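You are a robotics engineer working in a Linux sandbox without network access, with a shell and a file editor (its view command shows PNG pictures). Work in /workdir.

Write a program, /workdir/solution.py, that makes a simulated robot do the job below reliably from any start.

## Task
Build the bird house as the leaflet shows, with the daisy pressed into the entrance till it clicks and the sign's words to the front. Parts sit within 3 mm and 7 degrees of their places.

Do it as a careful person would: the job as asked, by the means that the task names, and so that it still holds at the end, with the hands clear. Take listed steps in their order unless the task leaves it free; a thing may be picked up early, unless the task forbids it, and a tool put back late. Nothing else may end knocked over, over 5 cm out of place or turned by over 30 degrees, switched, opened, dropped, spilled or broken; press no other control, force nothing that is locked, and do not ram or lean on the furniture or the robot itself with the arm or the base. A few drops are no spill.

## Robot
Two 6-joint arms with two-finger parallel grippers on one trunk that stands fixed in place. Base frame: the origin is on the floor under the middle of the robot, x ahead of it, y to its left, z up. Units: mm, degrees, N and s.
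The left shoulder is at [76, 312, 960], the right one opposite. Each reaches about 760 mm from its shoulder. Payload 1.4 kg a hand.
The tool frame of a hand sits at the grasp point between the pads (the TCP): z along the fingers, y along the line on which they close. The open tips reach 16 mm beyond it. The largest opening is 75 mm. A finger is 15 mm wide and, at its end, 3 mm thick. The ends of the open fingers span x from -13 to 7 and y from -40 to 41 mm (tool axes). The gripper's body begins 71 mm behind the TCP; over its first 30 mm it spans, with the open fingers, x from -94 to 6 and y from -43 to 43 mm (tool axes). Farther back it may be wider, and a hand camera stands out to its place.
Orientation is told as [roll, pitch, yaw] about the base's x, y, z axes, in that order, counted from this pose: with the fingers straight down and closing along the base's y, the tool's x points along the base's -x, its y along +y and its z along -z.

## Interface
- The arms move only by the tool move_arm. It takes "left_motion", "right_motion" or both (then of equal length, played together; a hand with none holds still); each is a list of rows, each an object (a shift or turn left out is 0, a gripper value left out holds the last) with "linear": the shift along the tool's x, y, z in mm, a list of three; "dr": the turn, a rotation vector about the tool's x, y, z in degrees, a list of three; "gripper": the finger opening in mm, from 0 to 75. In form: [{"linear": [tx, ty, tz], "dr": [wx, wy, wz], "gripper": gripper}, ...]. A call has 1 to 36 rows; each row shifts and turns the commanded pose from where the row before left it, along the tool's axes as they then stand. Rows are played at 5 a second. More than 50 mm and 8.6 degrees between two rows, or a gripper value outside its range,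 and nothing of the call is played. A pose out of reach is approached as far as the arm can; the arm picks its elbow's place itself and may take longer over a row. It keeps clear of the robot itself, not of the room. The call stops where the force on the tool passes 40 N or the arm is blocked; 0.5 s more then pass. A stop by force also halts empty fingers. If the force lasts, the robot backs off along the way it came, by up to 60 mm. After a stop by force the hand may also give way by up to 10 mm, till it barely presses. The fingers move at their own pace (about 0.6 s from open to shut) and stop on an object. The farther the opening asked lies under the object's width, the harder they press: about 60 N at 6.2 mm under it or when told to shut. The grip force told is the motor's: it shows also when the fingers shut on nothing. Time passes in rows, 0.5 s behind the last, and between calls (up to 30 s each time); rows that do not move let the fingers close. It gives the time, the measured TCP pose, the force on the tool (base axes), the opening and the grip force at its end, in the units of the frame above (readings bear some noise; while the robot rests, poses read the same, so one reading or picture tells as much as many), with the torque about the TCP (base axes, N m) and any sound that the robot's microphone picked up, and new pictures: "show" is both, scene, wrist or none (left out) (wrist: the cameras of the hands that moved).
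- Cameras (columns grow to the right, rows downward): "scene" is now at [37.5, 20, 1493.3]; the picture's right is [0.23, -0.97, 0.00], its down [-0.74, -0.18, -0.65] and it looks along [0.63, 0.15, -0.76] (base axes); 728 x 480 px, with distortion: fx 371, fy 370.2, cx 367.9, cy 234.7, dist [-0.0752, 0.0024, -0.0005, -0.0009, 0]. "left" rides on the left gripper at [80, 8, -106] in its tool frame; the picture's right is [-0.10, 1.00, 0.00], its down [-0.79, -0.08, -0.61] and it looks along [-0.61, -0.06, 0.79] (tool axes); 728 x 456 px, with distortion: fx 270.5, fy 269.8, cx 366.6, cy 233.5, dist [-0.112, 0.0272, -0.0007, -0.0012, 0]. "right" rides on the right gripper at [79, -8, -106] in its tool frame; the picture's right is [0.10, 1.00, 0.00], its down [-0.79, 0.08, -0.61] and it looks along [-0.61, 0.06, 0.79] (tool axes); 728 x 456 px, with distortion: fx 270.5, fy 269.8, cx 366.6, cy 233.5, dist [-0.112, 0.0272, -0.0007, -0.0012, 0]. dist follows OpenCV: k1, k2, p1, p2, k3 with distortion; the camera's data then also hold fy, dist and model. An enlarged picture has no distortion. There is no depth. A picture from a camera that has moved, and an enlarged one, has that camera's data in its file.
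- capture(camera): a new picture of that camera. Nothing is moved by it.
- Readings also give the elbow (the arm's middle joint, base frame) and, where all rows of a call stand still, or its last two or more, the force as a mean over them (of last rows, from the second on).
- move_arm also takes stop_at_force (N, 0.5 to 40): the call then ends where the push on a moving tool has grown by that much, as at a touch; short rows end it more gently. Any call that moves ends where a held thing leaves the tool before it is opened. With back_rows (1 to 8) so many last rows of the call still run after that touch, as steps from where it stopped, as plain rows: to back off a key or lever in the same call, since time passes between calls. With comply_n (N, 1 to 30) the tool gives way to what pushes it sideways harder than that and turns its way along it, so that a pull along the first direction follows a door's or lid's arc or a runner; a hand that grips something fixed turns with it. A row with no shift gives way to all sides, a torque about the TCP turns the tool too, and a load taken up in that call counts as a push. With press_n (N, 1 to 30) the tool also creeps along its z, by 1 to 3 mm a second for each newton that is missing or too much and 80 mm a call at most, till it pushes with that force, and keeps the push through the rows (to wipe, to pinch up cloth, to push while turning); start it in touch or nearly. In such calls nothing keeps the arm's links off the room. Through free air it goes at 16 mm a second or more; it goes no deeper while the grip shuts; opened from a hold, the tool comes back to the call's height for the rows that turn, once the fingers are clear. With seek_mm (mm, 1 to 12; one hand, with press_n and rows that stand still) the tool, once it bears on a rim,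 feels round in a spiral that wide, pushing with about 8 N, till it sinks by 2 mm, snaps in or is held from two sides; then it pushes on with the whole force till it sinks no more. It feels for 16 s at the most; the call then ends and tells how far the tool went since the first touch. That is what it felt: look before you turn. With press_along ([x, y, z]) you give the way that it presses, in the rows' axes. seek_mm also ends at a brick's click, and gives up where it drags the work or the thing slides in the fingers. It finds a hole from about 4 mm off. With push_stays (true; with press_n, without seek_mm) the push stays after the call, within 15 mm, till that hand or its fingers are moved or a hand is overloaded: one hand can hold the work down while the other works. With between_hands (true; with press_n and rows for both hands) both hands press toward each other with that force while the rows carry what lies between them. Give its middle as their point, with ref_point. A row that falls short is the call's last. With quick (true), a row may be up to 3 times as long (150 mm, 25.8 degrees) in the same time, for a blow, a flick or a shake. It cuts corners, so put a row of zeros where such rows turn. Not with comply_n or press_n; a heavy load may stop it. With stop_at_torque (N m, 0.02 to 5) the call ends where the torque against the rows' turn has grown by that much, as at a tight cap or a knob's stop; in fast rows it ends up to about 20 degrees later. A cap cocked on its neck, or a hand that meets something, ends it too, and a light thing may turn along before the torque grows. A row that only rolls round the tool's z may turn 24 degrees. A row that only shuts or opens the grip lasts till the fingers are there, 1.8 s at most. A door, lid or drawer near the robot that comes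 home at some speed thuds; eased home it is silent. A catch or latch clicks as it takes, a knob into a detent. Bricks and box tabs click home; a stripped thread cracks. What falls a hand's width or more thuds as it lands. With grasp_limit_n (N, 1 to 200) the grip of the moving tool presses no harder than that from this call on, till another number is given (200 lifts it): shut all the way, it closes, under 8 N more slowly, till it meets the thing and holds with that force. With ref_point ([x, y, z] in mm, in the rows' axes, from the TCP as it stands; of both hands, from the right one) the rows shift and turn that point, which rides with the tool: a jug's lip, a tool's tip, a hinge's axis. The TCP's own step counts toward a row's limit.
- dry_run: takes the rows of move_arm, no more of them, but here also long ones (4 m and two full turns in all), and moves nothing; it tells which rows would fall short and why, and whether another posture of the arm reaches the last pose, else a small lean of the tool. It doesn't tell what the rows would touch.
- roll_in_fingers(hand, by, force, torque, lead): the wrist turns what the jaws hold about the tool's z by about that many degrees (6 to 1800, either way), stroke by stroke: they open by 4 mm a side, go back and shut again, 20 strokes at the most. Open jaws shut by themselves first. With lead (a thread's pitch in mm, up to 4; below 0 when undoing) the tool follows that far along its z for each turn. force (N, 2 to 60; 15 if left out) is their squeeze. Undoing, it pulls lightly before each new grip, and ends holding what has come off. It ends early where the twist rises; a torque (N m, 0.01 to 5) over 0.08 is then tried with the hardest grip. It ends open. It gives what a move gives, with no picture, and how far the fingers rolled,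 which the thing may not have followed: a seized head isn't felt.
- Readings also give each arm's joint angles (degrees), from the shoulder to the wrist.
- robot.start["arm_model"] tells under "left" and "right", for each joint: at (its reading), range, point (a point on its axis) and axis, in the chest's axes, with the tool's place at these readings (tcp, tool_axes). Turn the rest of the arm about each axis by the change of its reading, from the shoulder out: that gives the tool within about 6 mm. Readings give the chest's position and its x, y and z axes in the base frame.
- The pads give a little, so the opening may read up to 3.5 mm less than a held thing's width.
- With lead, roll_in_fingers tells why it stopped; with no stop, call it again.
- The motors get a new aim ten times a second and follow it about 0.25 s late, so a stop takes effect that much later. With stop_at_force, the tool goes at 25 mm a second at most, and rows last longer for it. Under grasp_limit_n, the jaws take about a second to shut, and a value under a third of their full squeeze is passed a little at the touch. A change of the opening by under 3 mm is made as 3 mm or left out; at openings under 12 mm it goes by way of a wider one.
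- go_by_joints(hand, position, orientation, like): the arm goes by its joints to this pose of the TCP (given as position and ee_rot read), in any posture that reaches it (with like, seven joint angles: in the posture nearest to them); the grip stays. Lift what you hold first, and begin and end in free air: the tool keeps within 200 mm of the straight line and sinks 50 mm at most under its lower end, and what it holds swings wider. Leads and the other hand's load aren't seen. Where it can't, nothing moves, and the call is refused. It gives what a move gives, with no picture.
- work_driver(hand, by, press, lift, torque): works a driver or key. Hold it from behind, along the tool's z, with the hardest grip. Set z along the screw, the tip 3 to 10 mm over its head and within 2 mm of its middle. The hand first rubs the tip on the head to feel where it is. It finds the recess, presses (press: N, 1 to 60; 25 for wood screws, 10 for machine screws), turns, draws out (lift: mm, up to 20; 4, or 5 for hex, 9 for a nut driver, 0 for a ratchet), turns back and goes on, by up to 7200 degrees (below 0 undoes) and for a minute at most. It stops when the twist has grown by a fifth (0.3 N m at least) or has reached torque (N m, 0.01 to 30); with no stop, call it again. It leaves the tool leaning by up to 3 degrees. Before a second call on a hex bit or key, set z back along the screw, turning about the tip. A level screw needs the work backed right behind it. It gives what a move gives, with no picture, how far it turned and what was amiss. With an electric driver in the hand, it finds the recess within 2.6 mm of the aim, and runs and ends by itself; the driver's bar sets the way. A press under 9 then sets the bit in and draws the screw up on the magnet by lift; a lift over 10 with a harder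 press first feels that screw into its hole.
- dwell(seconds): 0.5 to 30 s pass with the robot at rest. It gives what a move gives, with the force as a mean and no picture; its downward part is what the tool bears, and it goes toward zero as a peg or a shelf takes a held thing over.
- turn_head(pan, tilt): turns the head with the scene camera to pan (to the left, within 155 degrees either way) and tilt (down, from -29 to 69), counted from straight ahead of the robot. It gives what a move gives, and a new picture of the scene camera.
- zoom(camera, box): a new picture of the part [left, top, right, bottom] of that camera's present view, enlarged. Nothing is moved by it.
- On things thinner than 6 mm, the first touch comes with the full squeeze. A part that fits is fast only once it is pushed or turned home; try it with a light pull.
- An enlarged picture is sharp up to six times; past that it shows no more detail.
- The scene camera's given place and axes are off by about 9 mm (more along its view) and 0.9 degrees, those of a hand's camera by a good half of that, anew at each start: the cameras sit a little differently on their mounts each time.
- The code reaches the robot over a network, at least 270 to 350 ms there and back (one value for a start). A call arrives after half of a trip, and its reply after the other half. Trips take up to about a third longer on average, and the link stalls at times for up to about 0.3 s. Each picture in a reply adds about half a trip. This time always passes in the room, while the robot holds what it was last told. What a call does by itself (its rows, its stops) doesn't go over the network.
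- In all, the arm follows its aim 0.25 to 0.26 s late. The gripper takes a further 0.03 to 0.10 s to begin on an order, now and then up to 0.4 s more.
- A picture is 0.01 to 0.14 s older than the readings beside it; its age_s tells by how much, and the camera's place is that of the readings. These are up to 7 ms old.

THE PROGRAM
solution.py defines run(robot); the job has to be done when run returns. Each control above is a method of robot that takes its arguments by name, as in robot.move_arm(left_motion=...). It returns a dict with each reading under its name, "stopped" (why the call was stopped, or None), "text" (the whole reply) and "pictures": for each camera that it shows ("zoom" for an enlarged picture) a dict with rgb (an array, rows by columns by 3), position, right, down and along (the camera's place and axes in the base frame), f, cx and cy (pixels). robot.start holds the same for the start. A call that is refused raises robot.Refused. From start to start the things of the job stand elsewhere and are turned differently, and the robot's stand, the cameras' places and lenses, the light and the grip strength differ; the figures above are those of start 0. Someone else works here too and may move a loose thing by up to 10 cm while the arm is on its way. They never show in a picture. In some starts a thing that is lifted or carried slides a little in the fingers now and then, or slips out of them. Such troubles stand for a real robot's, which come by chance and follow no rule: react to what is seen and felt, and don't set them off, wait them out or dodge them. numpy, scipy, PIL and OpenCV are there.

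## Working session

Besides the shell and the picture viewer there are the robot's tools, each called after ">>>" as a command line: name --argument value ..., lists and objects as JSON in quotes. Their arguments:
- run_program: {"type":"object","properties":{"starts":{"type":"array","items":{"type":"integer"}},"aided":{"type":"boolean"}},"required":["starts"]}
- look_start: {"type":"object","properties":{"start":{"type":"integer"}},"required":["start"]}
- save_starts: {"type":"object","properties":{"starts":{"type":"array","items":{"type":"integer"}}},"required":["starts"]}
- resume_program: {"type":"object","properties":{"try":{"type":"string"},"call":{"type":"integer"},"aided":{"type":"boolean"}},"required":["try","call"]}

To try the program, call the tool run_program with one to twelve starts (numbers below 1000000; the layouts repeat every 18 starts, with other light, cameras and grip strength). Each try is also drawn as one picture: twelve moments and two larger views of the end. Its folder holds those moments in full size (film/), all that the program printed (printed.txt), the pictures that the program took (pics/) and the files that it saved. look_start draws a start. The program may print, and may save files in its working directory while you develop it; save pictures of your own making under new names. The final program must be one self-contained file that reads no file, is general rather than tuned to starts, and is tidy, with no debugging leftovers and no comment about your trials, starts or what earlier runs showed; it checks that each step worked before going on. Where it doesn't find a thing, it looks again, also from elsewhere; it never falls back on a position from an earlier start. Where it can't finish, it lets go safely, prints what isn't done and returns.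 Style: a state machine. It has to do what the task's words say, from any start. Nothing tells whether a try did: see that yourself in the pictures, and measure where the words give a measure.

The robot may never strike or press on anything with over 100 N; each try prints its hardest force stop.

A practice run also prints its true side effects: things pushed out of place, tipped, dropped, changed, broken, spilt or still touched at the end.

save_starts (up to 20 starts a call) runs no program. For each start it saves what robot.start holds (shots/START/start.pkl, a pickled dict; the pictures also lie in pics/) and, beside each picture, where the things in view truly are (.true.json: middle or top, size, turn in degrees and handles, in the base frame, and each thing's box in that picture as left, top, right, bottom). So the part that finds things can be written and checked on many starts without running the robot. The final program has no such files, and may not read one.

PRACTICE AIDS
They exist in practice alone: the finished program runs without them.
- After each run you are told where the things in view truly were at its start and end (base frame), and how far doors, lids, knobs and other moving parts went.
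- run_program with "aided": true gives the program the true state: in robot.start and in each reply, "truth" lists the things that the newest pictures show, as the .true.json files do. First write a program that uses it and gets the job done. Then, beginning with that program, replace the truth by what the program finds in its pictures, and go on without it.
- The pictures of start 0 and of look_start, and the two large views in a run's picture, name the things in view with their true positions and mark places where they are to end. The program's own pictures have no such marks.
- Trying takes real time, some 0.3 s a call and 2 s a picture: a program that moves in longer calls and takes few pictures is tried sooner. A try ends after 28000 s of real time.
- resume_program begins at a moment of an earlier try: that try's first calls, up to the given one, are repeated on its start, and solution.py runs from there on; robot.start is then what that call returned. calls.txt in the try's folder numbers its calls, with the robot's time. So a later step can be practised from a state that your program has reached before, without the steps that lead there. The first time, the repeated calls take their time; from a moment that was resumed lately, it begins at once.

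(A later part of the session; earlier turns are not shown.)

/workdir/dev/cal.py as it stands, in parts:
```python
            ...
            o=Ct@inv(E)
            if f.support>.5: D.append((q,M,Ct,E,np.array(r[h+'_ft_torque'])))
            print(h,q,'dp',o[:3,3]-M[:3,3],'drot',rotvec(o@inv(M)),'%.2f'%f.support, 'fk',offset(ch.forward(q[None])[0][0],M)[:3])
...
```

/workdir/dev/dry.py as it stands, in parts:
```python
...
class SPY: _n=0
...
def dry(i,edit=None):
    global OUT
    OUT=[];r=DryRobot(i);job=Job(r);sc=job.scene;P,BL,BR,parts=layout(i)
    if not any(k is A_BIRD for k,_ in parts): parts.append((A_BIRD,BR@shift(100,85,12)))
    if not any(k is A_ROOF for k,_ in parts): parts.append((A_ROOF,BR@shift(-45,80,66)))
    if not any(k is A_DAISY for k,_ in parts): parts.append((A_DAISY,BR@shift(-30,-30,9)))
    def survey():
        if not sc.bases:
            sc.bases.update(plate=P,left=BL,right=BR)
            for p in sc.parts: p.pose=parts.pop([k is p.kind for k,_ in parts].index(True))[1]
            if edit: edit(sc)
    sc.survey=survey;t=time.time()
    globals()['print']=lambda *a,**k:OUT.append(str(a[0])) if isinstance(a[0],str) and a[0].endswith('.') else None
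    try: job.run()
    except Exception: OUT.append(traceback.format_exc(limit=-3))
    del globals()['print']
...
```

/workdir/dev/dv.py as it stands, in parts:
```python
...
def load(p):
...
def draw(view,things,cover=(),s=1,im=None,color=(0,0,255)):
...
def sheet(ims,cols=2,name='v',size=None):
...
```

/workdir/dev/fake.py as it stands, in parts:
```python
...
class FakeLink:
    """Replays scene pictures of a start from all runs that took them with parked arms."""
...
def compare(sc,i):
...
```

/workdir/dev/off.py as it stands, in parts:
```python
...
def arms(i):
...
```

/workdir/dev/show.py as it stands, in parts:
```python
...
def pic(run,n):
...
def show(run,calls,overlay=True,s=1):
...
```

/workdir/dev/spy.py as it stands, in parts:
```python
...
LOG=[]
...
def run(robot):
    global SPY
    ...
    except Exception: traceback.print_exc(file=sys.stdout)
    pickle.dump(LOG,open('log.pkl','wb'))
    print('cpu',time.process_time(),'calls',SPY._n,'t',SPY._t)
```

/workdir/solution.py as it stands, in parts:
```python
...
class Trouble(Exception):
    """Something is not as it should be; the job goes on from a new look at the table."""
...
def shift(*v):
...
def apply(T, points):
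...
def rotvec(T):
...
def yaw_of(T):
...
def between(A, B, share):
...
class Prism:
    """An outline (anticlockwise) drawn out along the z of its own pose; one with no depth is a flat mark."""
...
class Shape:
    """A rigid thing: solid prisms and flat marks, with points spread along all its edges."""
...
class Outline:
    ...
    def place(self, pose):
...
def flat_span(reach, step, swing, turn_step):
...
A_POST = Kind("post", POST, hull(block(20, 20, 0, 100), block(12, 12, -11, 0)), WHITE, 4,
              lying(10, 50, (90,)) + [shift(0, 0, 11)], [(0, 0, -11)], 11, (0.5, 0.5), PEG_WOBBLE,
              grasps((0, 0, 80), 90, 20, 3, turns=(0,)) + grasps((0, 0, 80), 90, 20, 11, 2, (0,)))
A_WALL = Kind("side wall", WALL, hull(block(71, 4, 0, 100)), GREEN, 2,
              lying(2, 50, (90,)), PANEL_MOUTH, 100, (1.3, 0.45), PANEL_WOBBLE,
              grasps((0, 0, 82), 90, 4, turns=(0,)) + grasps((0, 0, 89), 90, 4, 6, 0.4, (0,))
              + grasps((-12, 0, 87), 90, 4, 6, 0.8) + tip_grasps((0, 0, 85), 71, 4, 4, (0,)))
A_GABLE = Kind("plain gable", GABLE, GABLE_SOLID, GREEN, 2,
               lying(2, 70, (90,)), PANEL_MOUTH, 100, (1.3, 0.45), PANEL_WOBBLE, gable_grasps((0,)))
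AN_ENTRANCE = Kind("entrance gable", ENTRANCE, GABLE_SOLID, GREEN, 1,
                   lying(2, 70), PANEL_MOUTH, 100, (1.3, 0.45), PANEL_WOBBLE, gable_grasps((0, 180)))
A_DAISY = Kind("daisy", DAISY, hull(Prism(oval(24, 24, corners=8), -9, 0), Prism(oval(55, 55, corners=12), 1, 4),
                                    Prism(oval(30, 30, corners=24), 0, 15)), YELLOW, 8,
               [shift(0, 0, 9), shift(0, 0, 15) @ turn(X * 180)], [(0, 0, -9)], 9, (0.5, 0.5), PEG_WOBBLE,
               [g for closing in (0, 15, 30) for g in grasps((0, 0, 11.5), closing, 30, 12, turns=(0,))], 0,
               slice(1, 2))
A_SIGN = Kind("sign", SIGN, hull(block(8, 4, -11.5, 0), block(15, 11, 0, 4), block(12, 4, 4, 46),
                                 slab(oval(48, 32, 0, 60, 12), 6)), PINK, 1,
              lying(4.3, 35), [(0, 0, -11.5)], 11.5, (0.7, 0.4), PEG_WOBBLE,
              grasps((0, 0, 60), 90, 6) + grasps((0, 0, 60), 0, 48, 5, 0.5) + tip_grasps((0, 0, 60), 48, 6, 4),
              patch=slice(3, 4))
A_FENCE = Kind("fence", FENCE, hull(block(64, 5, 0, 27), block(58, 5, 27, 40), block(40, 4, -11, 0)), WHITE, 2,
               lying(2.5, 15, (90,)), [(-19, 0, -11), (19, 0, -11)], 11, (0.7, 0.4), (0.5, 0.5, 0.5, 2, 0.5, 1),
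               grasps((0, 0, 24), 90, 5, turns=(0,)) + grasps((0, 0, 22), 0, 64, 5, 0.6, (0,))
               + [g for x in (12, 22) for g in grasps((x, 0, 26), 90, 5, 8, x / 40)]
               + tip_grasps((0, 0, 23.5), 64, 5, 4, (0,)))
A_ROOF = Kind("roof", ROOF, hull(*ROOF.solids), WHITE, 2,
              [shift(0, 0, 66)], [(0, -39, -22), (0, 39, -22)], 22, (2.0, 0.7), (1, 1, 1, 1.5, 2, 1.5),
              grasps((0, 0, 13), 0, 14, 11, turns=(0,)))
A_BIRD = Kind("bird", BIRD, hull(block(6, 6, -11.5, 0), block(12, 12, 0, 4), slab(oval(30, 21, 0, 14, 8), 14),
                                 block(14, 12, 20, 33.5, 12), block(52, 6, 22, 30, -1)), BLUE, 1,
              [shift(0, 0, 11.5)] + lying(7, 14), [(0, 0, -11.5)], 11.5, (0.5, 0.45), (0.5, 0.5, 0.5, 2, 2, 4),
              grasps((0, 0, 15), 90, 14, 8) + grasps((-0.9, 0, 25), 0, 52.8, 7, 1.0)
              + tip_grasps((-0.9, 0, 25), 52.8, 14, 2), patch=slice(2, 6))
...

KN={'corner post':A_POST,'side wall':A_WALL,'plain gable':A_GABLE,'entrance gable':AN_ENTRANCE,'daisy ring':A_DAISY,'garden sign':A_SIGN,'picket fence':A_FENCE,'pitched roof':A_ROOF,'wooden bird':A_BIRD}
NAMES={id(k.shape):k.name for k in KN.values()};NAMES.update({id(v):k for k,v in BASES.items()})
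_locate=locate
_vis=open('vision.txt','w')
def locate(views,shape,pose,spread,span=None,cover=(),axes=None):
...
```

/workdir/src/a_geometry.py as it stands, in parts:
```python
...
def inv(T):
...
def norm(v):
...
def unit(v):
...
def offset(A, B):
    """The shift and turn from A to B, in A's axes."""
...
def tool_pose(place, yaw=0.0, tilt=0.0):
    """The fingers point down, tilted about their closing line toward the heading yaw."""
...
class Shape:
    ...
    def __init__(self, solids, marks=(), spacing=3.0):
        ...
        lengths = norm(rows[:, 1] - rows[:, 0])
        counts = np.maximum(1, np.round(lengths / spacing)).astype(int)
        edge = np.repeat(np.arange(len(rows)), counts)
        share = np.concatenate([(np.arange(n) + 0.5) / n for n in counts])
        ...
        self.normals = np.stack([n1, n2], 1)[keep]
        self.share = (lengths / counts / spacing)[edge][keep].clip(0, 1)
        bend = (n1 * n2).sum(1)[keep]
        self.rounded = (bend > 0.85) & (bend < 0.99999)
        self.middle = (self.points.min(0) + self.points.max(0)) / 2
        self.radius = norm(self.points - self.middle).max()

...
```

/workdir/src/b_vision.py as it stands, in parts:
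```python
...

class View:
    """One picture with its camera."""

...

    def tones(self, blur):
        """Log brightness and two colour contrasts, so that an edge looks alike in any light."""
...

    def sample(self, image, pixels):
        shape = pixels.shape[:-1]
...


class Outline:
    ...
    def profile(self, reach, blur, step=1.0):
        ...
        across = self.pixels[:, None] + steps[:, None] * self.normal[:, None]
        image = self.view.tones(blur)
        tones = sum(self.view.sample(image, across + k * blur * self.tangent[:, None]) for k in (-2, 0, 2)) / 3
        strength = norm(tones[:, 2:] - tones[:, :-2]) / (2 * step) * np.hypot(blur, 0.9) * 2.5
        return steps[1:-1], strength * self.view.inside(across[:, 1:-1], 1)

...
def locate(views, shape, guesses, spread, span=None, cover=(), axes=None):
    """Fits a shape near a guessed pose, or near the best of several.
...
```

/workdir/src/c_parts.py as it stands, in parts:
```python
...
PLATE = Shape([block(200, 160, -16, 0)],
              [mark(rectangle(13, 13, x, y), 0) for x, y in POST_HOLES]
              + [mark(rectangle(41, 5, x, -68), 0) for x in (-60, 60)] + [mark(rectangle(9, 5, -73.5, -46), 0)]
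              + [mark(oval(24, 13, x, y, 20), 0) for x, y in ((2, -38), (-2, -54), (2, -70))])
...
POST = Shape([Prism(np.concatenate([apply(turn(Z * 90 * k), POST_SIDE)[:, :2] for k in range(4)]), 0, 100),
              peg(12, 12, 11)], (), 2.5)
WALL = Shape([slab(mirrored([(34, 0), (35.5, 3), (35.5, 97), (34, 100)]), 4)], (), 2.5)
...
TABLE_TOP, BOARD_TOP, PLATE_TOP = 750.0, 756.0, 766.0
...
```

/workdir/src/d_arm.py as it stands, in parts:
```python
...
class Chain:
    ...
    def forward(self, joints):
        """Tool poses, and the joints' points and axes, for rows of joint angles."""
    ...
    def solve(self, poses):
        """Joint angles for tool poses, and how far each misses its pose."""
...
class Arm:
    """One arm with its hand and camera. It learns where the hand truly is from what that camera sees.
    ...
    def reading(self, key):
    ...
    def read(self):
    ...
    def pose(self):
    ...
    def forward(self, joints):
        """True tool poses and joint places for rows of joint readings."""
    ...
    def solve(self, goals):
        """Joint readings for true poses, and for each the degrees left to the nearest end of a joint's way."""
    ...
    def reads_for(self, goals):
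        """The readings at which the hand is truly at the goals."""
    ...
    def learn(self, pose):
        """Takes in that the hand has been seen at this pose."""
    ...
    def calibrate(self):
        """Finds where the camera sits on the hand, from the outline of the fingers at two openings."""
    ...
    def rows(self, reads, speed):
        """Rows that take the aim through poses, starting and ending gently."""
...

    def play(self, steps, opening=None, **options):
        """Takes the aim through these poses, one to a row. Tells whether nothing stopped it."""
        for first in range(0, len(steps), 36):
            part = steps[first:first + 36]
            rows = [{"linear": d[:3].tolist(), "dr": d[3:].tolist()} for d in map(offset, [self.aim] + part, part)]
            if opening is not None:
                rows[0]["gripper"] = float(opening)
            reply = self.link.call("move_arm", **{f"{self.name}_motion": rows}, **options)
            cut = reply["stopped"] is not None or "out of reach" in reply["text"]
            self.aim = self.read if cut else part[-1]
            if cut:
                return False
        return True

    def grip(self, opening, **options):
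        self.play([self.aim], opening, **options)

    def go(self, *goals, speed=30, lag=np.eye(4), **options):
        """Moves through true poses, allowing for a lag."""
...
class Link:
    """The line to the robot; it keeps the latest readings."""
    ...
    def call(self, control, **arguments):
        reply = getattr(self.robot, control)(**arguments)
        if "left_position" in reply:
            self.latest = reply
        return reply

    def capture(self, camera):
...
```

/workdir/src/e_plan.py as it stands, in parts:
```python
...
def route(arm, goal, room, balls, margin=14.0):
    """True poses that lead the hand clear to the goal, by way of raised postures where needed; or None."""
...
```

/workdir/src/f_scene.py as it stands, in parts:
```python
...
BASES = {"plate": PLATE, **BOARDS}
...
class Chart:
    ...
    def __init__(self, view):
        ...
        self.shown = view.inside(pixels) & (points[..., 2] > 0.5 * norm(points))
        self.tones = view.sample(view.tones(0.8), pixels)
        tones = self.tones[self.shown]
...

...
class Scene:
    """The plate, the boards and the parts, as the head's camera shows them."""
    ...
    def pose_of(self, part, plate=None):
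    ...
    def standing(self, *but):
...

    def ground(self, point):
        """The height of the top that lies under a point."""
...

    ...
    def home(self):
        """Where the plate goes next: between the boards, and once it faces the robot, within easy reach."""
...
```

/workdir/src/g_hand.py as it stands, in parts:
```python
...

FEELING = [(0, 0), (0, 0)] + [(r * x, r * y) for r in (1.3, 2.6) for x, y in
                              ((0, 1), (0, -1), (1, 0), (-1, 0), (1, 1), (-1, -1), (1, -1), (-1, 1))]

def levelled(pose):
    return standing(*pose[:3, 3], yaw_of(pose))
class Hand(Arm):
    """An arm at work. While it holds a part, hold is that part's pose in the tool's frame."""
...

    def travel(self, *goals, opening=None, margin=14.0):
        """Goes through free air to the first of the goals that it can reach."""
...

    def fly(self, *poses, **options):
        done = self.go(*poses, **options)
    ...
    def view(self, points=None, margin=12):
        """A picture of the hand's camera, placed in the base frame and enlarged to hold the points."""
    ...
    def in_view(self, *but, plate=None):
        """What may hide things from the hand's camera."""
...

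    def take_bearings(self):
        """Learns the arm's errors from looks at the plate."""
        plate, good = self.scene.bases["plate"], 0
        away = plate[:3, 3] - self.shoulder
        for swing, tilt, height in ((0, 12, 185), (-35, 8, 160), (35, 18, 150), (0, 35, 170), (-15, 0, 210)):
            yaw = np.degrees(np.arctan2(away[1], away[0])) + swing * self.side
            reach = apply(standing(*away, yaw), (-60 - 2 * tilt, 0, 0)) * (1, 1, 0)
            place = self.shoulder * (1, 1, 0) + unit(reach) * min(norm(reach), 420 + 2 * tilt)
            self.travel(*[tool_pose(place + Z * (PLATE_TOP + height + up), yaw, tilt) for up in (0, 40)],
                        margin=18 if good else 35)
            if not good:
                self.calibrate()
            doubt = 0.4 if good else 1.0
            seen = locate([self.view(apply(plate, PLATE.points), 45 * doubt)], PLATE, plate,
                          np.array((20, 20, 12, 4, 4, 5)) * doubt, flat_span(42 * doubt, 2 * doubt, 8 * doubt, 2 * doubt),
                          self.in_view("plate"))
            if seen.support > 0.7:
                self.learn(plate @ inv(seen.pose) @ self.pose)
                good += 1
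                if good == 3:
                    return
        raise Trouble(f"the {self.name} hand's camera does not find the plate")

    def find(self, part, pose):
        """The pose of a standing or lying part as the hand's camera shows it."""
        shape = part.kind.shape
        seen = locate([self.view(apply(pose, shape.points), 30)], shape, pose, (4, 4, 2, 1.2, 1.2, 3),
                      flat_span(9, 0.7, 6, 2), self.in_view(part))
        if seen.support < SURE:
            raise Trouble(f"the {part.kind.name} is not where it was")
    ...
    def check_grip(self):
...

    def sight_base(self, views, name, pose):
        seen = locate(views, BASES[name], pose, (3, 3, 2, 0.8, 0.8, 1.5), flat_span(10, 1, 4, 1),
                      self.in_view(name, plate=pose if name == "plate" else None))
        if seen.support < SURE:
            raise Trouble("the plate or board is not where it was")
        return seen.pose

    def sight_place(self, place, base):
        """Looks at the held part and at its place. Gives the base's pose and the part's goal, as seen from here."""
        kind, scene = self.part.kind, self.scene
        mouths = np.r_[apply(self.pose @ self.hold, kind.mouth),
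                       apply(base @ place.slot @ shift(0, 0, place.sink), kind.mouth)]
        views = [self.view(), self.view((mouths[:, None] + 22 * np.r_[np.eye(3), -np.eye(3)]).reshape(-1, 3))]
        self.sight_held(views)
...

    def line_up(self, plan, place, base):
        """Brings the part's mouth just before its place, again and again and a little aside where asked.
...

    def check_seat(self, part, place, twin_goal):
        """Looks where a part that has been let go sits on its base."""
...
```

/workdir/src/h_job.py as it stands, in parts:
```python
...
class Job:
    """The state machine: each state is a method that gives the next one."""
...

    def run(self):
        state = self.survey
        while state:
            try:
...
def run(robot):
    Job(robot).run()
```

```bash
cd /workdir && python - <<'E'
import sys;sys.argv=['x']
exec(open('dev/show.py').read().split("if __name__")[0])
def crop(run,n,x,y,w=182,h=170,gain=1.6):
    v=pic(run,n);im=v.rgb[y:y+h,x:x+w,::-1].astype(float);m=np.median(im);im=np.clip((im-m)*gain+m,0,255).astype(np.uint8)
    return cv2.resize(im,None,fx=2.6,fy=2.6,interpolation=cv2.INTER_CUBIC)
ims=[crop('012_start8',495,50,0),crop('012_start8',495,460,0),crop('012_start0',286,270,20),crop('012_start0',286,530,240),crop('012_start0',286,290,280),crop('012_start8',463,270,20)]
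sheet(ims,3)
E
```

```text
(no output)
```

View /workdir/dev/v.png

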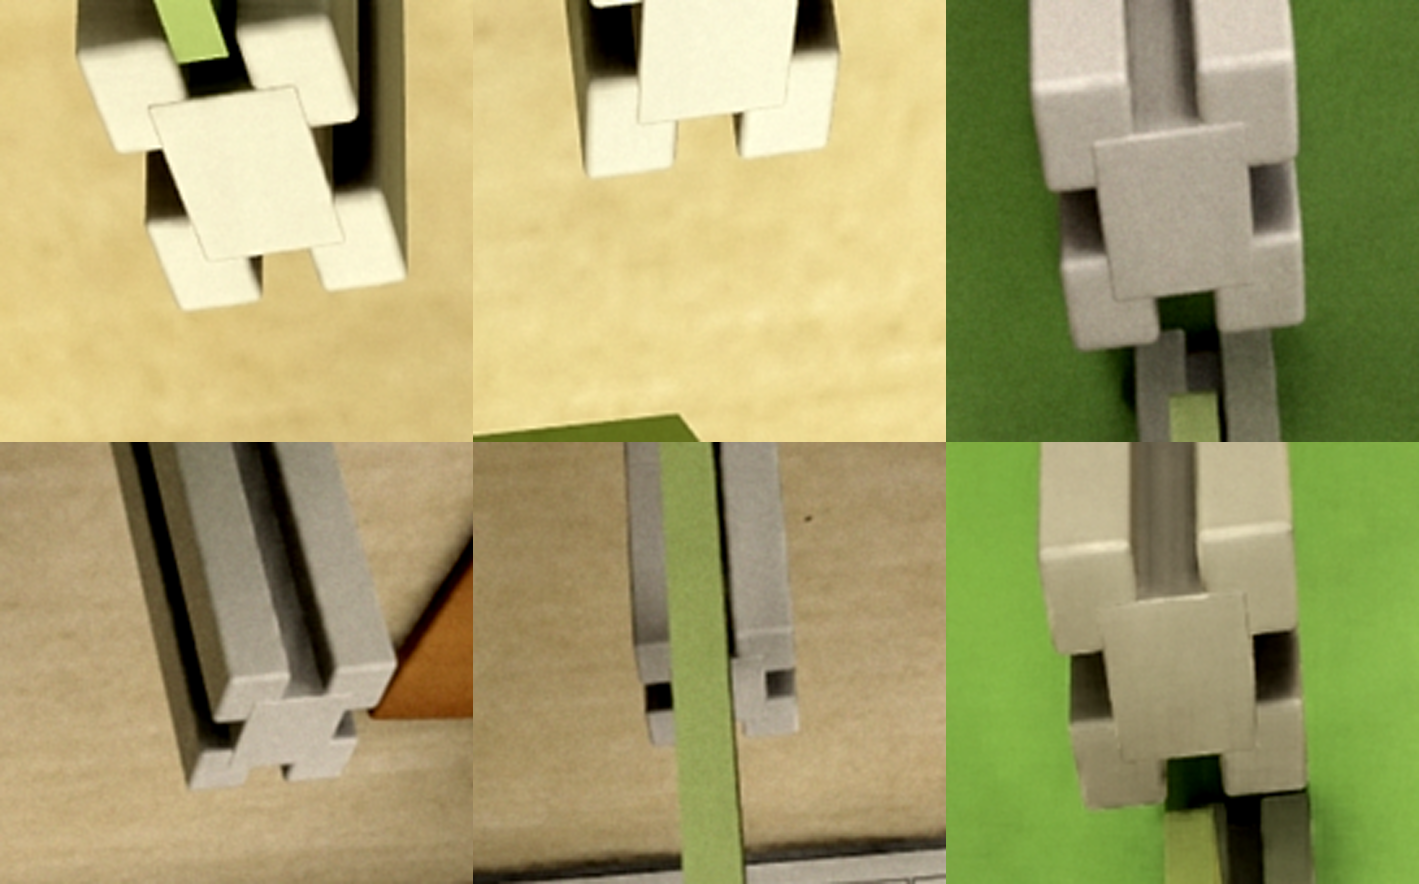

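```bash
cd /workdir && python - <<'E'
import re
p='src/a_geometry.py';s=open(p).read()
old=s[s.index("        counts = np.maximum(1, np.round(lengths / spacing))"):s.index("        edge = np.repeat")]
s=s.replace(old,"""        bend = (rows[:, 2] * rows[:, 3]).sum(1)
        rounded = (bend > 0.85) & (bend < 0.99999)
        counts = np.maximum(np.where((lengths > 3.5) & (spacing < 4), 3, 1), np.round(lengths / spacing)).astype(int)
""")
old=s[s.index("        self.share = (lengths"):s.index("        self.middle =")]
s=s.replace(old,"""        self.share = (np.minimum(lengths / spacing, 1.5 * np.sqrt(lengths / spacing)) / counts)[edge][keep]
        self.rounded = rounded[edge][keep]
""")
open(p,'w').write(s)
p='src/b_vision.py';s=open(p).read()
old=s[s.index("    def tones(self, blur):"):s.index("    def sample(")]
s=s.replace(old,'''    def soft(self, blur):
        if blur not in self.layers:
            self.layers[blur] = cv2.GaussianBlur(self.rgb.astype(np.float32), (0, 0), blur) + 25
        return self.layers[blur]

''')
s=s.replace('''class View:
''','''# Turns the logarithms of red, green and blue into brightness and two colour contrasts, alike in any light.
TONES = np.float32([(1 / 3, 1 / 3, 1 / 3), (-2, 2, 0), (0.6, 0.6, -1.2)]).T


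class View:
''')
old=s[s.index("        image = self.view.tones(blur)"):s.index("        return steps[1:-1], strength")]
s=s.replace(old,'''        image = self.view.soft(blur)
        rgb = sum(self.view.sample(image, across + k * blur * self.tangent[:, None]) for k in (-2, 0, 2)) / 3
        level = rgb.mean(1, keepdims=True) if reach < 16 else rgb[:, 1:-1]
        strength = norm((rgb[:, 2:] - rgb[:, :-2]) / level @ TONES) / (2 * step) * np.hypot(blur, 0.9) * 2.5
''')
open(p,'w').write(s)
p='src/f_scene.py';s=open(p).read()
s=s.replace("view.sample(view.tones(0.8), pixels)","np.log(view.sample(view.soft(0.8), pixels)) @ TONES")
open(p,'w').write(s)
E
cat > dev/t3.py <<'E'
import sys
exec(open('dev/show.py').read().split("if __name__")[0])
exec(open('dev/off.py').read())
ims=[]
for run,i,calls in (('012_start0',0,(270,274,277,286,298,311,323)),('012_start8',8,(313,317,332,359,385,453,463))):
    L=pickle.load(open(f'runs/{run}/log.pkl','rb'));a=arms(i)['left'];a.link.latest['left_finger_gap']=3
    hold=None
    for c in calls:
        e=[e for e in L if e[0]==c and e[1]=='side wall'][0]
        vs=[pic(run,n) for n,_ in e[2]]
        for v,(n,p) in zip(vs,e[2]): v.pose=p
        hand=vs[0].pose@inv(a.mount)
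        if hold is None or c==453: hold=h0=inv(hand)@e[3]
        cover=a.cover(hand)+[(POST,x[4]) for x in L if x[0]==c and x[1]=='post']
        s=locate(vs,WALL,hand@hold,(2,.7,2,.8,2,.8),((4,1),None,(4,1),None,(3,1),None),cover,hand)
        hold=inv(hand)@s.pose
        print(c,round(s.support,2),round(s.count),'new',offset(hand@h0,s.pose),'old',offset(hand@h0,e[4]))
        if c in(286,311,332,463): ims+=[draw(v,[(WALL,s.pose)],cover) for v in vs]
sheet(ims[1::2]+ims[:4:2])
E
python dev/t3.py
```

```text
270 0.88 38 new [ 1.54 -0.05  0.95  0.   -0.63 -0.  ] old [-0.26 -0.    0.53  0.03  0.32 -0.03]
274 0.89 39 new [ 1.37 -0.09  1.04 -0.02 -0.65 -0.04] old [-1.44 -0.01  0.54  0.03  0.7  -0.06]
277 0.94 41 new [ 1.53 -0.09  1.24 -0.02 -0.84 -0.06] old [-2.13  0.04  0.81  0.06  0.74 -0.12]
286 0.94 41 new [ 1.54 -0.1   1.41 -0.01 -0.96 -0.08] old [-2.45  0.02  0.89  0.06  0.78 -0.13]
298 0.88 39 new [ 1.37 -0.12  1.51 -0.01 -0.98 -0.1 ] old [-2.31 -0.07  0.99  0.03  0.64 -0.2 ]
311 0.94 41 new [ 1.4  -0.12  1.6   0.   -1.09 -0.12] old [-3.48 -0.11  1.28  0.05  0.79 -0.4 ]
323 0.88 38 new [ 1.35 -0.11  1.67  0.01 -1.11 -0.16] old [-4.37 -0.19  1.5   0.02  0.91 -0.64]
313 0.89 62 new [ 1.55  0.04 -0.   -0.08 -0.6  -0.08] old [ 1.61 -0.01 -0.2  -0.07 -0.4  -0.17]
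317 0.88 61 new [ 0.75  0.08 -0.32 -0.05 -0.13 -0.11] old [ 0.93  0.02 -0.74 -0.03  0.24 -0.18]
332 0.88 61 new [ 1.63 -0.02 -0.1  -0.1  -0.55 -0.06] old [ 1.66 -0.05 -0.51 -0.07 -0.11 -0.13]
359 0.81 56 new [ 1.74 -0.02 -0.16 -0.09 -0.55 -0.08] old [ 1.6  -0.05 -0.34 -0.07 -0.28 -0.16]
385 0.87 60 new [ 1.89  0.01 -0.22 -0.06 -0.55 -0.08] old [ 1.93 -0.03 -0.8  -0.02  0.05 -0.15]
453 0.88 62 new [ 0.13 -0.08 -0.49  0.06 -0.55 -0.05] old [-0.53 -0.07  0.03  0.08 -0.14 -0.17]
463 0.9 63 new [ 0.1  -0.06 -0.5   0.04 -0.66 -0.05] old [-0.85 -0.02  0.07  0.07 -0.02 -0.14]
```

```bash
cd /workdir && python - <<'E'
exec(open('dev/off.py').read())
L=pickle.load(open('runs/013_start8/log.pkl','rb'))[:126]
c=arms(8)['left'].chain
A=[];b=[]
for n,e in enumerate(L):
    qa=c.solve(e[4])[0];qr=(c.solve(e[3])[0]+e[2])/2
    T,p,ax=c.forward(qr);J=np.c_[np.cross(ax[0],T[0,:3,3]-p[0])/1000,ax[0]].T
    M=np.linalg.inv(J.T)[:3]*np.radians(qa-qr)
    A.append(np.c_[M,np.eye(3),np.eye(3)*n/100]);b.append(e[5])
A=np.concatenate(A);b=np.concatenate(b);x=np.linalg.lstsq(A,b,rcond=None)[0];print(x,(A@x-b).std(),b.std(),np.sqrt(np.diag(np.linalg.inv(A.T@A)))[:6]*(A@x-b).std())
print(c.points,c.axes,c.range)
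E
```

```text
[-13.99  27.6  -25.03  38.17   9.39  -1.23   0.4   -0.57   0.29  -1.09   1.12  -0.45] 2.3718683375275487 2.452850705282021 [ 69.85  16.36   7.36  14.81 107.97  46.66]
[[  59.9  300.   919.1]
 [  76.   311.8  960. ]
 [  96.3  326.8 1222.8]
 [ 299.3  476.1 1210.1]
 [ 331.   499.4 1136. ]
 [ 299.   476.2 1100.8]] [[ 0.    0.   -1.  ]
 [-0.59  0.81  0.  ]
 [-0.59  0.81  0.  ]
 [-0.59  0.81  0.  ]
 [ 0.81  0.59 -0.  ]
 [ 0.01 -0.01  1.  ]] [[-148.  173.]
 [ -88.  118.]
 [   2.  175.]
 [ -88.   88.]
 [   2.  178.]
 [-118.  118.]]
```

```bash
cd /workdir && python - <<'E'
p='src/d_arm.py';s=open(p).read()
old=s[s.index("    def play(self"):s.index("    def grip(self")]
s=s.replace(old,'''    def play(self, steps, opening=None, **options):
        """Takes the aim through these poses, one to a row where it can. Tells whether nothing stopped it."""
        steps = [between(a, b, (k + 1) / count) for a, b in zip([self.aim] + steps, steps)
                 for count in [1 + int(max(norm(offset(a, b).reshape(2, 3)) / (48, 8.3)))] for k in range(count)]
        for first in range(0, len(steps), 36):
            part = steps[first:first + 36]
            rows = [{"linear": d[:3].tolist(), "dr": d[3:].tolist()} for d in map(offset, [self.aim] + part, part)]
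            if opening is not None:
                rows[0]["gripper"] = float(opening)
            reply = self.link.call("move_arm", **{f"{self.name}_motion": rows}, **options)
            cut = reply["stopped"] is not None or "out of reach" in reply["text"]
            self.aim = self.read if cut else part[-1]
            if cut:
                return False
        return True

''')
s=s.replace('''        reply = getattr(self.robot, control)(**arguments)
''','''        try:
            reply = getattr(self.robot, control)(**arguments)
        except self.robot.Refused as refusal:
            raise Trouble(f"the robot refused a call ({refusal})") from refusal
''')
open(p,'w').write(s)

p='src/f_scene.py';s=open(p).read()
s=s.replace('''    def ground(self, point):''','''    def house(self, *but):
        """The built-in parts as one shape on the plate."""
        return Shape([Prism(solid.outline, solid.low, solid.high, part.seat @ solid.pose)
                      for part in self.standing(*but) if part.step is not None for solid in part.kind.shape.solids])

    def ground(self, point):''')
open(p,'w').write(s)

p='src/g_hand.py';s=open(p).read()
old=s[s.index("FEELING = "):s.index("def levelled")]
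s=s.replace(old,'')
old=s[s.index("    def sight_base("):s.index("    def sight_place(")]
s=s.replace(old,'''    def sight_base(self, views, name, pose):
        """The pose of a board or the plate, from its own edges or else from what is built on it."""
        spread, span = (3, 3, 1.5, 0.5, 0.5, 1.5), flat_span(10, 1, 4, 1)
        seen = locate(views, BASES[name], pose, spread, span,
                      self.in_view(name, plate=pose if name == "plate" else None))
        built = [part for part in self.scene.standing() if part.step is not None]
        if name == "plate" and built and (seen.support < 0.7 or seen.count < 20):
            seen = locate(views, self.scene.house(), pose, spread, span, self.in_view(*built, plate=pose))
        if seen.support < 0.45:
            raise Trouble("the plate or board is not where it was")
        return seen.pose

''')
old=s[s.index("    def line_up("):s.index("    def check_seat(")]
s=s.replace(old,'''    def height(self, goal):
        """How far the held part is from its goal, along the way in."""
        return (inv(goal) @ self.pose @ self.hold)[2, 3]

    def lead(self, goal, *changes, lag):
        """Takes the aim, row by row, to where the held part is changed so from its goal."""
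        self.play([read @ lag for read in self.reads_for([goal @ change @ inv(self.hold) for change in changes])])
        self.check_grip()

    def hover(self, goal, height, lag):
        """Brings the held part to a height over its goal, always from above, so that the arm lags alike."""
        now = self.height(goal)
        if now < height + 8:
            self.go(shift(goal[:3, 2] * (height + 11 - now)) @ self.pose, speed=8, lag=lag)
        self.go(goal @ shift(0, 0, height + 9) @ inv(self.hold), speed=12, lag=lag)
        self.lead(goal, *[shift(0, 0, height + up) for up in (5, 2, 0)], lag=lag)

    def feel(self, goal, place, lag, width):
        """Rubs the part lightly over the rim of its place, so that it drops in."""
        t = np.linspace(0, 1, 35)[1:]
        swell = np.sqrt(np.sin(np.pi * t).clip(0))
        x, y, yaw = (swell * np.sin(2 * np.pi * turns * t) for turns in (2, 3, 5))
        mouth = shift(0, 0, -place.sink)
        self.lead(goal, *[shift(0, 0, place.sink - 3) @ mouth @ standing(a, b, 0, c) @ inv(mouth)
                          for a, b, c in zip(x * width * 0.7, y * width, yaw * 0.7)], lag=lag)

    def insert(self, plan, place, base):
        """Puts the held part into its place, and takes the push off it. Gives the arm's lag at rest."""
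        kind = self.part.kind
        twin = min(kind.twins, key=lambda other: norm(rotvec(inv(self.scene.goal(place) @ other) @ plan.place.part)))
        goal, lag = base @ place.slot @ twin, np.eye(4)
        for attempt in range(9):
            self.hover(goal, place.sink + (6 if attempt == 0 else 3.5), lag)
            lag = between(lag, self.lag, 1.0 if attempt == 0 else 0.7)
            base, goal = self.sight_place(place, base)
            goal = goal @ twin
            miss = np.abs(apply(inv(goal) @ self.pose @ self.hold, kind.mouth) - kind.mouth)[:, :2]
            if (miss > kind.slack + 1.5).any():
                continue
            self.lead(goal, *[shift(0, 0, place.sink + up) for up in (2.5, 0.5, -1.5, -3.5)], lag=self.lag)
            for width in (2.0, 3.0):
                if self.height(goal) > place.sink - 2:
                    self.feel(goal, place, lag, width)
            if self.height(goal) < place.sink - 2 and self.push_home(goal, place, lag):
                return lag
        raise Trouble(f"the {kind.name} does not go in")

    def push_home(self, goal, place, lag):
        """Lowers a part that has entered its place. Tells whether it has come home."""
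        entered, height = self.pose, self.height(goal)
        for depth in sorted({max(height - 7, -3), -3}, reverse=True):
            steps = np.linspace(self.height(goal), depth, 2 + int((self.height(goal) - depth) / 15))[1:]
            self.go(*[shift(goal[:3, 2] * (step - height)) @ entered for step in steps], speed=6, lag=lag,
                    stop_at_force=14)
            self.check_grip()
            if self.height(goal) > max(depth + 3.5, 1.5):
                return False
        self.go(shift(goal[:3, 2] * 2) @ self.pose, speed=6, lag=lag)
        return True

''')
open(p,'w').write(s)
E
cat > dev/probe.py <<'E'


import pickle, base64, io, os, zlib
KN={'corner post':A_POST,'side wall':A_WALL,'plain gable':A_GABLE,'entrance gable':AN_ENTRANCE,'daisy ring':A_DAISY,'garden sign':A_SIGN,'picket fence':A_FENCE,'pitched roof':A_ROOF,'wooden bird':A_BIRD}
NAMES={id(k.shape):k.name for k in KN.values()};NAMES.update({id(v):k for k,v in BASES.items()})
_locate=locate
_vis=open('vision.txt','w')
def locate(views,shape,pose,spread,span=None,cover=(),axes=None):
    s=_locate(views,shape,pose,spread,span,cover,axes);pose=min(np.reshape(pose,(-1,4,4)),key=lambda p:norm(offset(p,s.pose)))
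    _vis.write(f"{SPY._n} {NAMES.get(id(shape),'house')} sup={s.support:.2f} n={s.count:.0f} d={offset(pose,s.pose)} at={s.pose[:3,3].round(1)} yaw={yaw_of(s.pose):.1f} up={s.pose[2,2]:.2f}\n");_vis.flush()
    LOG.append((SPY._n,NAMES.get(id(shape),'house'),[(getattr(v,'call',None),v.pose) for v in views],pose,s.pose,s.support,axes))
    return s
_vinit=View.__init__
def _vi(self,picture): _vinit(self,picture);self.call=SPY._n
View.__init__=_vi
def note(*a): SPY._f.write('# '+' '.join(map(str,a))+'\n');SPY._f.flush()
_play=Arm.play
PLAYS=[]
def _p(s,*a,**k):
    r=_play(s,*a,**k);PLAYS.append((SPY._n,s.name,s.aim,s.read,s.joints,s.force,np.array(s.reading('ft_torque'))));return r
Arm.play=_p
def report(sc):
    print('bases',{k:(v[:2,3].round(1).tolist(),round(float(yaw_of(v)),1)) for k,v in sc.bases.items()})
    for p in sc.parts:
        T=sc.pose_of(p)
        print('  ',p.kind.name,p.step,None if T is None else (apply(T,p.kind.shape.middle).round(1),round(float(yaw_of(T)),1),round(float(np.degrees(np.arccos(min(1,T[2,2])))),1)))

class _Pk(pickle.Pickler):
    def persistent_id(s,o):
        if isinstance(o,Kind): return 'K'+o.name
        if isinstance(o,Link): return 'L'
        if isinstance(o,type) and globals().get(o.__name__) is o: return 'T'+o.__name__
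        if isinstance(o,np.ndarray) and o.size>20000: return 'N'
class _Un(pickle.Unpickler):
    def persistent_load(s,i):
        return {'K':lambda:[k for k in KN.values() if k.name==i[1:]][0],'L':lambda:s.link,'T':lambda:globals()[i[1:]],'N':lambda:None}[i[0]]()
def save_state(job,name):
    b=io.BytesIO();_Pk(b).dump(job);STATES[SPY._n,name]=zlib.compress(b.getvalue())
STATES={};RESUME=None
def resumed(robot):
    name,blob=RESUME;u=_Un(io.BytesIO(zlib.decompress(base64.b64decode(blob))));u.link=Link(robot);job=u.load();job.scene.chart=None
    if 'left_position' not in u.link.latest: u.link.call('dwell',seconds=0.5)
    return job,getattr(job,name)
def _wrap(name):
    f=getattr(Job,name)
    def g(s):
        note(name,s.part and s.part.kind.name,s.place and s.place.step);save_state(s,name);return f(s)
    g.__name__=name;setattr(Job,name,g)
for _n,_f in list(vars(Job).items()):
    if callable(_f) and _f.__code__.co_argcount==1 and _n!='run': _wrap(_n)
_sp=Hand.sight_place
def _sight_place(s,place,base):
    b,g=_sp(s,place,base);P=s.pose@s.hold;k=s.part.kind
    P=min((P@t for t in k.twins),key=lambda p:norm(rotvec(inv(g)@p)))
    note('  mouth',(apply(inv(g)@P,k.mouth)-k.mouth-(0,0,place.sink)).round(1).tolist(),'rot',rotvec(inv(g)@P).round(1),'lag',offset(s.read,s.aim).round(1));return b,g
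Hand.sight_place=_sight_place
def _loud(name):
    f=getattr(Hand,name)
    def g(s,goal,place,*a,**k):
        h=s.height(goal)-place.sink;r=f(s,goal,place,*a,**k);note(' ',name,f'{h:.1f} -> {s.height(goal)-place.sink:.1f}',r);return r
    setattr(Hand,name,g)
_loud('feel');_loud('push_home')
def run(robot):
    if RESUME: job,state=resumed(robot);job.run(state)
    else: job=Job(robot);job.run(job.survey)
E
python - <<'E'
p='/workdir/dev/spy.py';s=open(p).read()
s=s.replace("pickle.dump(LOG,open('log.pkl','wb'))","pickle.dump(LOG,open('log.pkl','wb'));pickle.dump((STATES,PLAYS),open('states.pkl','wb'))")
s=s.replace("s._n=0;","s._n=globals().get('CALL0',0);")
open(p,'w').write(s)
p='/workdir/src/h_job.py';s=open(p).read()
s=s.replace("""    def run(self):
        state = self.survey
""","""    def run(self, state):
""").replace("    Job(robot).run()","    job = Job(robot)\n    job.run(job.survey)")
open(p,'w').write(s)
p='/workdir/dev/dry.py';s=open(p).read()
s=s.replace("job.run()","job.run(job.survey)");open(p,'w').write(s)
E
cat > mk.sh <<'E'
#!/bin/bash
# dev build: [-r run call] [experiment files]   (-r embeds the job's state at that call, for resume_program)
cd /workdir; : > /tmp/resume.py
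if [ "$1" = -r ]; then python - $2 $3 > /tmp/resume.py <<'P'
import sys,pickle,base64
S=pickle.load(open(f'runs/{sys.argv[1]}/states.pkl','rb'))[0];k=[k for k in S if k[0]==int(sys.argv[2])][0]
print(f'CALL0={k[0]}\nRESUME=({k[1]!r},{base64.b64encode(S[k])!r})');print(k,file=sys.stderr)
P
shift 3; fi
cat src/*.py dev/probe.py /tmp/resume.py "$@" dev/spy.py > solution.py; python -m py_compile solution.py
E
cat > sp.sh <<'E'
#!/bin/bash
# sp.sh run from to : short spy log
awk -v a=${2:-0} -v b=${3:-99999} '$1!="#"{n=$1} n>=a && n<=b' runs/$1/spy.txt | grep -v -E "^[0-9]+ (capture|zoom)" | sed 's/stopped=None {}//; s/move_arm//; s/_motion//; s/ g=[0-9.]*//; s/[{}'"'"']//g; s/, / /g; s/  */ /g' | cut -c1-${4:-200}
E
chmod +x sp.sh; cat > dev/t4.py <<'E'
exec(open('/workdir/dev/fake.py').read())
for i in map(int,sys.argv[1:]):
    l=FakeLink(i);sc=Scene(l);R=[]
    _l=locate
    def locate(v,shape,*a,**k):
        s=_l(v,shape,*a,**k);R.append(f'{s.support:.2f}/{s.count:.0f}');return s
    sc.survey();locate=_l;print(i,compare(sc,i),'|',' '.join(R))
E
export OMP_NUM_THREADS=1; python dev/t4.py 0 2 4 6 8 & python dev/t4.py 1 3 5 7 ; wait
```

```text
1 left:1 right:1 bird:2mm/179deg | 0.99/209 0.70/182 0.73/112 0.79/104 0.77/101 0.84/102 0.80/97 0.96/43 0.92/42 0.91/52 0.92/159 0.84/135 0.79/171 0.81/181 0.21/41 0.90/311 0.70/93 0.66/131
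3 left:1 right:7 post:NONE post:NONE post:NONE post:NONE fence:NONE fence:NONE bird:NONE | 0.82/175 0.72/136 0.56/74 0.38/52 0.46/63 0.45/61 0.34/44 0.93/45 0.81/37 0.75/43 0.74/128 0.71/122 0.18/42 0.26/59 0.47/88 0.16/18 0.20/27 0.13/18 0.00/9 0.16/18 0.20/27 0.13/18 0.00/9 0.16/18 0.20/27 0.13/18 0.00/9 0.16/18 0.20/27 0.13/18 0.00/9 0.77/266 0.14/32 0.17/38 0.25/59 0.13/27 0.14/32 0.17/38 0.25/59 0.13/27 0.70/93 0.51/93 0.29/57 0.18/37 0.31/48
5 left:2 right:2 daisy:4mm/0deg bird:NONE | 0.95/216 0.70/181 0.73/111 0.82/109 0.83/109 0.87/105 0.63/85 0.87/40 0.89/40 0.75/43 0.86/149 0.78/124 0.67/148 0.69/150 0.46/89 0.82/284 0.73/97 0.53/97 0.28/57 0.19/37 0.29/59
7 left:2 right:2 roof:4mm/1deg bird:NONE | 0.99/209 0.68/176 0.73/112 0.82/101 0.83/102 0.85/104 0.66/86 0.90/44 0.92/42 0.87/50 0.91/157 0.86/139 0.82/175 0.80/173 0.22/40 0.91/304 0.73/96 0.50/104 0.28/59 0.19/39 0.23/47
0 left:1 right:2 bird:NONE | 0.98/208 0.70/182 0.72/109 0.79/104 0.82/108 0.86/104 0.78/95 0.94/42 0.86/39 0.81/47 0.83/144 0.70/110 0.70/154 0.72/152 0.50/96 0.84/286 0.72/96 0.49/91 0.31/46 0.23/32 0.19/39
2 left:2 right:2 roof:5mm/1deg | 0.96/218 0.69/178 0.65/100 0.78/95 0.73/95 0.64/84 0.67/81 0.95/43 0.89/40 0.77/44 0.86/148 0.79/127 0.79/184 0.73/158 0.36/67 0.92/312 0.77/103 0.70/111
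4 left:2 right:2 post:NONE daisy:5mm/1deg bird:NONE | 0.99/209 0.72/186 0.75/115 0.54/71 0.68/83 0.69/84 0.58/70 0.82/37 0.87/40 0.75/43 0.80/138 0.66/108 0.68/145 0.59/131 0.28/51 0.16/21 0.12/16 0.19/25 0.15/22 0.81/284 0.70/93 0.53/109 0.29/59 0.16/37 0.27/55
6 left:2 right:6 fence:NONE roof:6mm/2deg bird:NONE | 0.98/221 0.68/167 0.61/84 0.72/88 0.73/97 0.67/82 0.73/89 0.88/42 0.85/38 0.71/41 0.84/146 0.67/114 0.31/68 0.80/177 0.45/86 0.73/250 0.26/60 0.30/72 0.20/51 0.09/22 0.57/72 0.50/93 0.24/49 0.28/55 0.16/38
8 left:1 right:2 daisy:4mm/0deg bird:NONE | 0.99/210 0.66/171 0.69/106 0.81/99 0.80/97 0.73/95 0.69/90 0.88/40 0.89/41 0.83/48 0.91/158 0.78/123 0.76/164 0.76/163 0.22/42 0.93/311 0.74/99 0.46/91 0.26/53 0.18/39
```

```bash
cd /workdir && ./sp.sh 012_start0 20 60 130; awk '$1>=20 && $1<=60' runs/012_start0/vision.txt | cut -c1-120
```

```text
23 left: 36 t=29.1 p=[437.8 132.6 959.1] r=[-0.1 -11.1 -24.3] f=[-6.1 3.1 -2.6] gap=74.9 
24 left: 3 t=30.5 p=[426.3 82.0 952.2] r=[-0.1 -11.9 -30.8] f=[3.9 -2.0 0.7] gap=74.9 
25 left: 1 t=31.9 p=[426.5 82.2 952.0] r=[-0.1 -11.9 -30.7] f=[-0.4 -0.4 0.2] gap=20.3 
27 left: 1 t=33.9 p=[426.4 82.0 952.0] r=[-0.1 -11.9 -30.7] f=[0.2 0.6 0.6] gap=74.9 
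30 left: 6 t=37.4 p=[443.3 107.7 929.2] r=[2.2 -8.3 -66.5] f=[-3.8 1.3 -0.3] gap=74.9 
32 left: 12 t=41.4 p=[392.1 24.4 915.9] r=[0.1 -19.4 3.8] f=[-0.6 1.6 -0.8] gap=74.9 
34 left: 36 t=50.2 p=[267.2 496.0 1004.3] r=[3.6 -4.2 44.9] f=[-1.3 -2.1 -1.4] gap=74.9 
35 left: 8 t=52.7 p=[178.3 523.8 1020.6] r=[2.1 -1.6 54.6] f=[1.0 1.7 0.5] gap=74.9 
36 right: 36 t=60.8 p=[443.9 -131.5 965.6] r=[-0.1 -10.2 24.4] f=[-5.4 -3.3 -2.7] gap=74.9 
37 right: 6 t=62.9 p=[412.2 -29.7 951.2] r=[0.0 -11.9 37.6] f=[-5.4 -5.5 -2.2] gap=74.9 
38 right: 1 t=64.3 p=[412.6 -29.8 950.2] r=[0.1 -12.0 37.5] f=[0.0 0.5 0.8] gap=20.0 
40 right: 1 t=66.3 p=[411.8 -30.1 950.6] r=[0.1 -11.8 37.5] f=[-1.5 -0.5 -0.6] gap=74.6 
43 right: 6 t=69.8 p=[416.6 -67.6 922.9] r=[0.2 -7.1 72.8] f=[-0.2 -0.3 -0.9] gap=74.6 
45 right: 12 t=73.7 p=[376.3 14.6 912.3] r=[-0.9 -17.6 2.9] f=[1.2 2.0 0.1] gap=74.6 
47 right: 11 t=77.6 p=[385.6 -42.7 932.6] r=[-0.5 -34.4 37.8] f=[1.6 1.8 2.1] gap=74.6 
49 right: 36 t=86.3 p=[261.7 -497.1 997.8] r=[-0.9 -4.8 -39.8] f=[-0.7 0.7 -0.3] gap=74.6 
50 right: 7 t=88.5 p=[185.4 -520.0 1018.7] r=[-0.6 0.6 -54.8] f=[1.7 -0.3 -1.2] gap=74.6 
51 turn_head pan: 0.0 tilt: 52 t=89.8 p=[185.1 -520.3 1018.6] r=[-0.5 0.6 -54.8] f=[0.5 -0.7 0.5] gap=74.6 
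53 right: 36 t=98.9 p=[434.0 -133.0 963.6] r=[-0.3 -9.6 24.3] f=[-2.2 -0.3 -2.1] gap=74.6 
54 right: 6 t=101.0 p=[401.7 -31.9 951.5] r=[-0.3 -11.8 37.6] f=[-3.4 -2.5 -1.1] gap=74.6 
55 right: 1 t=102.4 p=[401.7 -32.0 950.2] r=[-0.3 -11.2 37.5] f=[-0.8 -1.1 0.1] gap=20.3 
57 right: 1 t=104.4 p=[401.7 -32.0 950.4] r=[-0.3 -11.2 37.4] f=[-1.9 0.3 -0.1] gap=74.9 
60 right: 6 t=107.9 p=[417.5 -67.8 926.5] r=[-0.3 -7.3 72.5] f=[-4.4 -3.0 -1.6] gap=74.9 
20 daisy sup=0.84 n=290 d=[-7.72  1.58  3.47 -0.   -0.8  -4.11] at=[ 475.5 -211.   768.5] yaw=-4.1 up=1.00
21 roof sup=0.81 n=352 d=[-0.    1.35 -1.16  0.78  0.    1.13] at=[ 586.3 -188.1  820.8] yaw=91.1 up=1.00
22 bird sup=0.58 n=133 d=[ 2.87 -0.7  -0.9   2.29 -1.2   0.88] at=[ 594.7 -333.4  766.6] yaw=-89.1 up=1.00
29 plate sup=0.96 n=487 d=[ 6.05 -4.86  2.88  1.83  0.32 -0.26] at=[494.5  32.4 768.9] yaw=-91.2 up=1.00
31 plate sup=0.87 n=403 d=[-0.44 -0.93  0.05  0.03  0.24  0.08] at=[498.5  38.8 766. ] yaw=-90.9 up=1.00
33 plate sup=0.87 n=418 d=[-0.38  0.49  1.3   0.18  0.22  0.09] at=[499.9  38.7 767.3] yaw=-90.8 up=1.00
42 plate sup=0.85 n=480 d=[  4.28 -11.61  -2.17  -0.21  -0.57   0.14] at=[487.7  34.3 763.8] yaw=-90.8 up=1.00
44 plate sup=0.69 n=362 d=[ 0.42  0.08 -0.    0.04 -0.12 -0.07] at=[499.5  37.9 766. ] yaw=-91.0 up=1.00
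46 plate sup=0.70 n=328 d=[-0.35  0.9   1.88  0.06 -0.   -0.  ] at=[500.3  38.7 767.9] yaw=-90.9 up=1.00
48 plate sup=0.74 n=419 d=[ 0.12  2.85  0.67 -0.09  0.13 -0.33] at=[502.3  38.2 766.7] yaw=-91.3 up=1.00
52 plate sup=0.98 n=497 d=[ 0.04 -0.19 -0.04  0.01  0.01 -0.02] at=[499.2  38.3 766. ] yaw=-91.0 up=1.00
52 left sup=0.83 n=429 d=[-0.25  0.17  0.03  0.    0.01 -0.01] at=[488.7 331.3 756. ] yaw=-95.9 up=1.00
52 right sup=0.92 n=353 d=[-0.66 -0.17 -0.04  0.    0.    0.1 ] at=[ 505.4 -233.3  756. ] yaw=-88.6 up=1.00
59 plate sup=0.85 n=479 d=[-1.05  0.42  0.3   0.25  0.2   0.05] at=[499.7  39.4 766.3] yaw=-90.9 up=1.00
```

```bash
cd /workdir && python - <<'E'
p='src/g_hand.py';s=open(p).read()
old=s[s.index("    def take_bearings("):s.index("    def find(")]
s=s.replace(old,'''    def take_bearings(self):
        """Learns the arm's errors from looks at the plate."""
        plate, good = self.scene.bases["plate"], 0
        away = plate[:3, 3] - self.shoulder
        for swing, tilt, height in ((0, 12, 185), (-35, 8, 160), (35, 18, 150), (0, 35, 170), (-15, 15, 200),
                                    (20, 25, 190)):
            yaw = np.degrees(np.arctan2(away[1], away[0])) + swing * self.side
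            reach = apply(standing(*away, yaw), (-60 - 2 * tilt, 0, 0)) * (1, 1, 0)
            place = self.shoulder * (1, 1, 0) + unit(reach) * min(norm(reach), 420 + 2 * tilt)
            poses = self.way_to(*[tool_pose(place + Z * (PLATE_TOP + height + up), yaw, tilt) for up in (0, 40)],
                                margin=18 if good else 35)
            if poses is None:
                continue
            self.fly(*poses)
            if not good and not self.calibrate():
                continue
            doubt = 0.4 if good else 1.0
            seen = locate([self.view(apply(plate, PLATE.points), 45 * doubt)], PLATE, plate,
                          np.array((20, 20, 12, 4, 4, 5)) * doubt,
                          flat_span(*np.array((42, 2, 8, 2)) * doubt), self.in_view("plate"))
            if seen.support > 0.6:
                self.learn(plate @ inv(seen.pose) @ self.pose)
                good += 1
                if good == 3:
                    return
        if not good:
            raise Trouble(f"the {self.name} hand's camera does not find the plate")

''')
old=s[s.index("    def travel("):s.index("    def fly(")]
s=s.replace(old,'''    def way_to(self, *goals, opening=None, margin=14.0):
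        """Poses through free air to the first of the goals that the hand can reach; or None."""
        room, balls = self.room(), self.balls(opening)
        return next(filter(None, (route(self, goal, room, balls, margin) for goal in goals)), None)

    def travel(self, *goals, opening=None):
        poses = self.way_to(*goals, opening=opening) or self.way_to(*goals, opening=opening, margin=7.0)
        if poses is None:
            raise Trouble(f"the {self.name} arm finds no clear way")
        self.fly(*poses, opening=opening)

''')
open(p,'w').write(s)
E
./mk.sh
```

```text
(no output)
```

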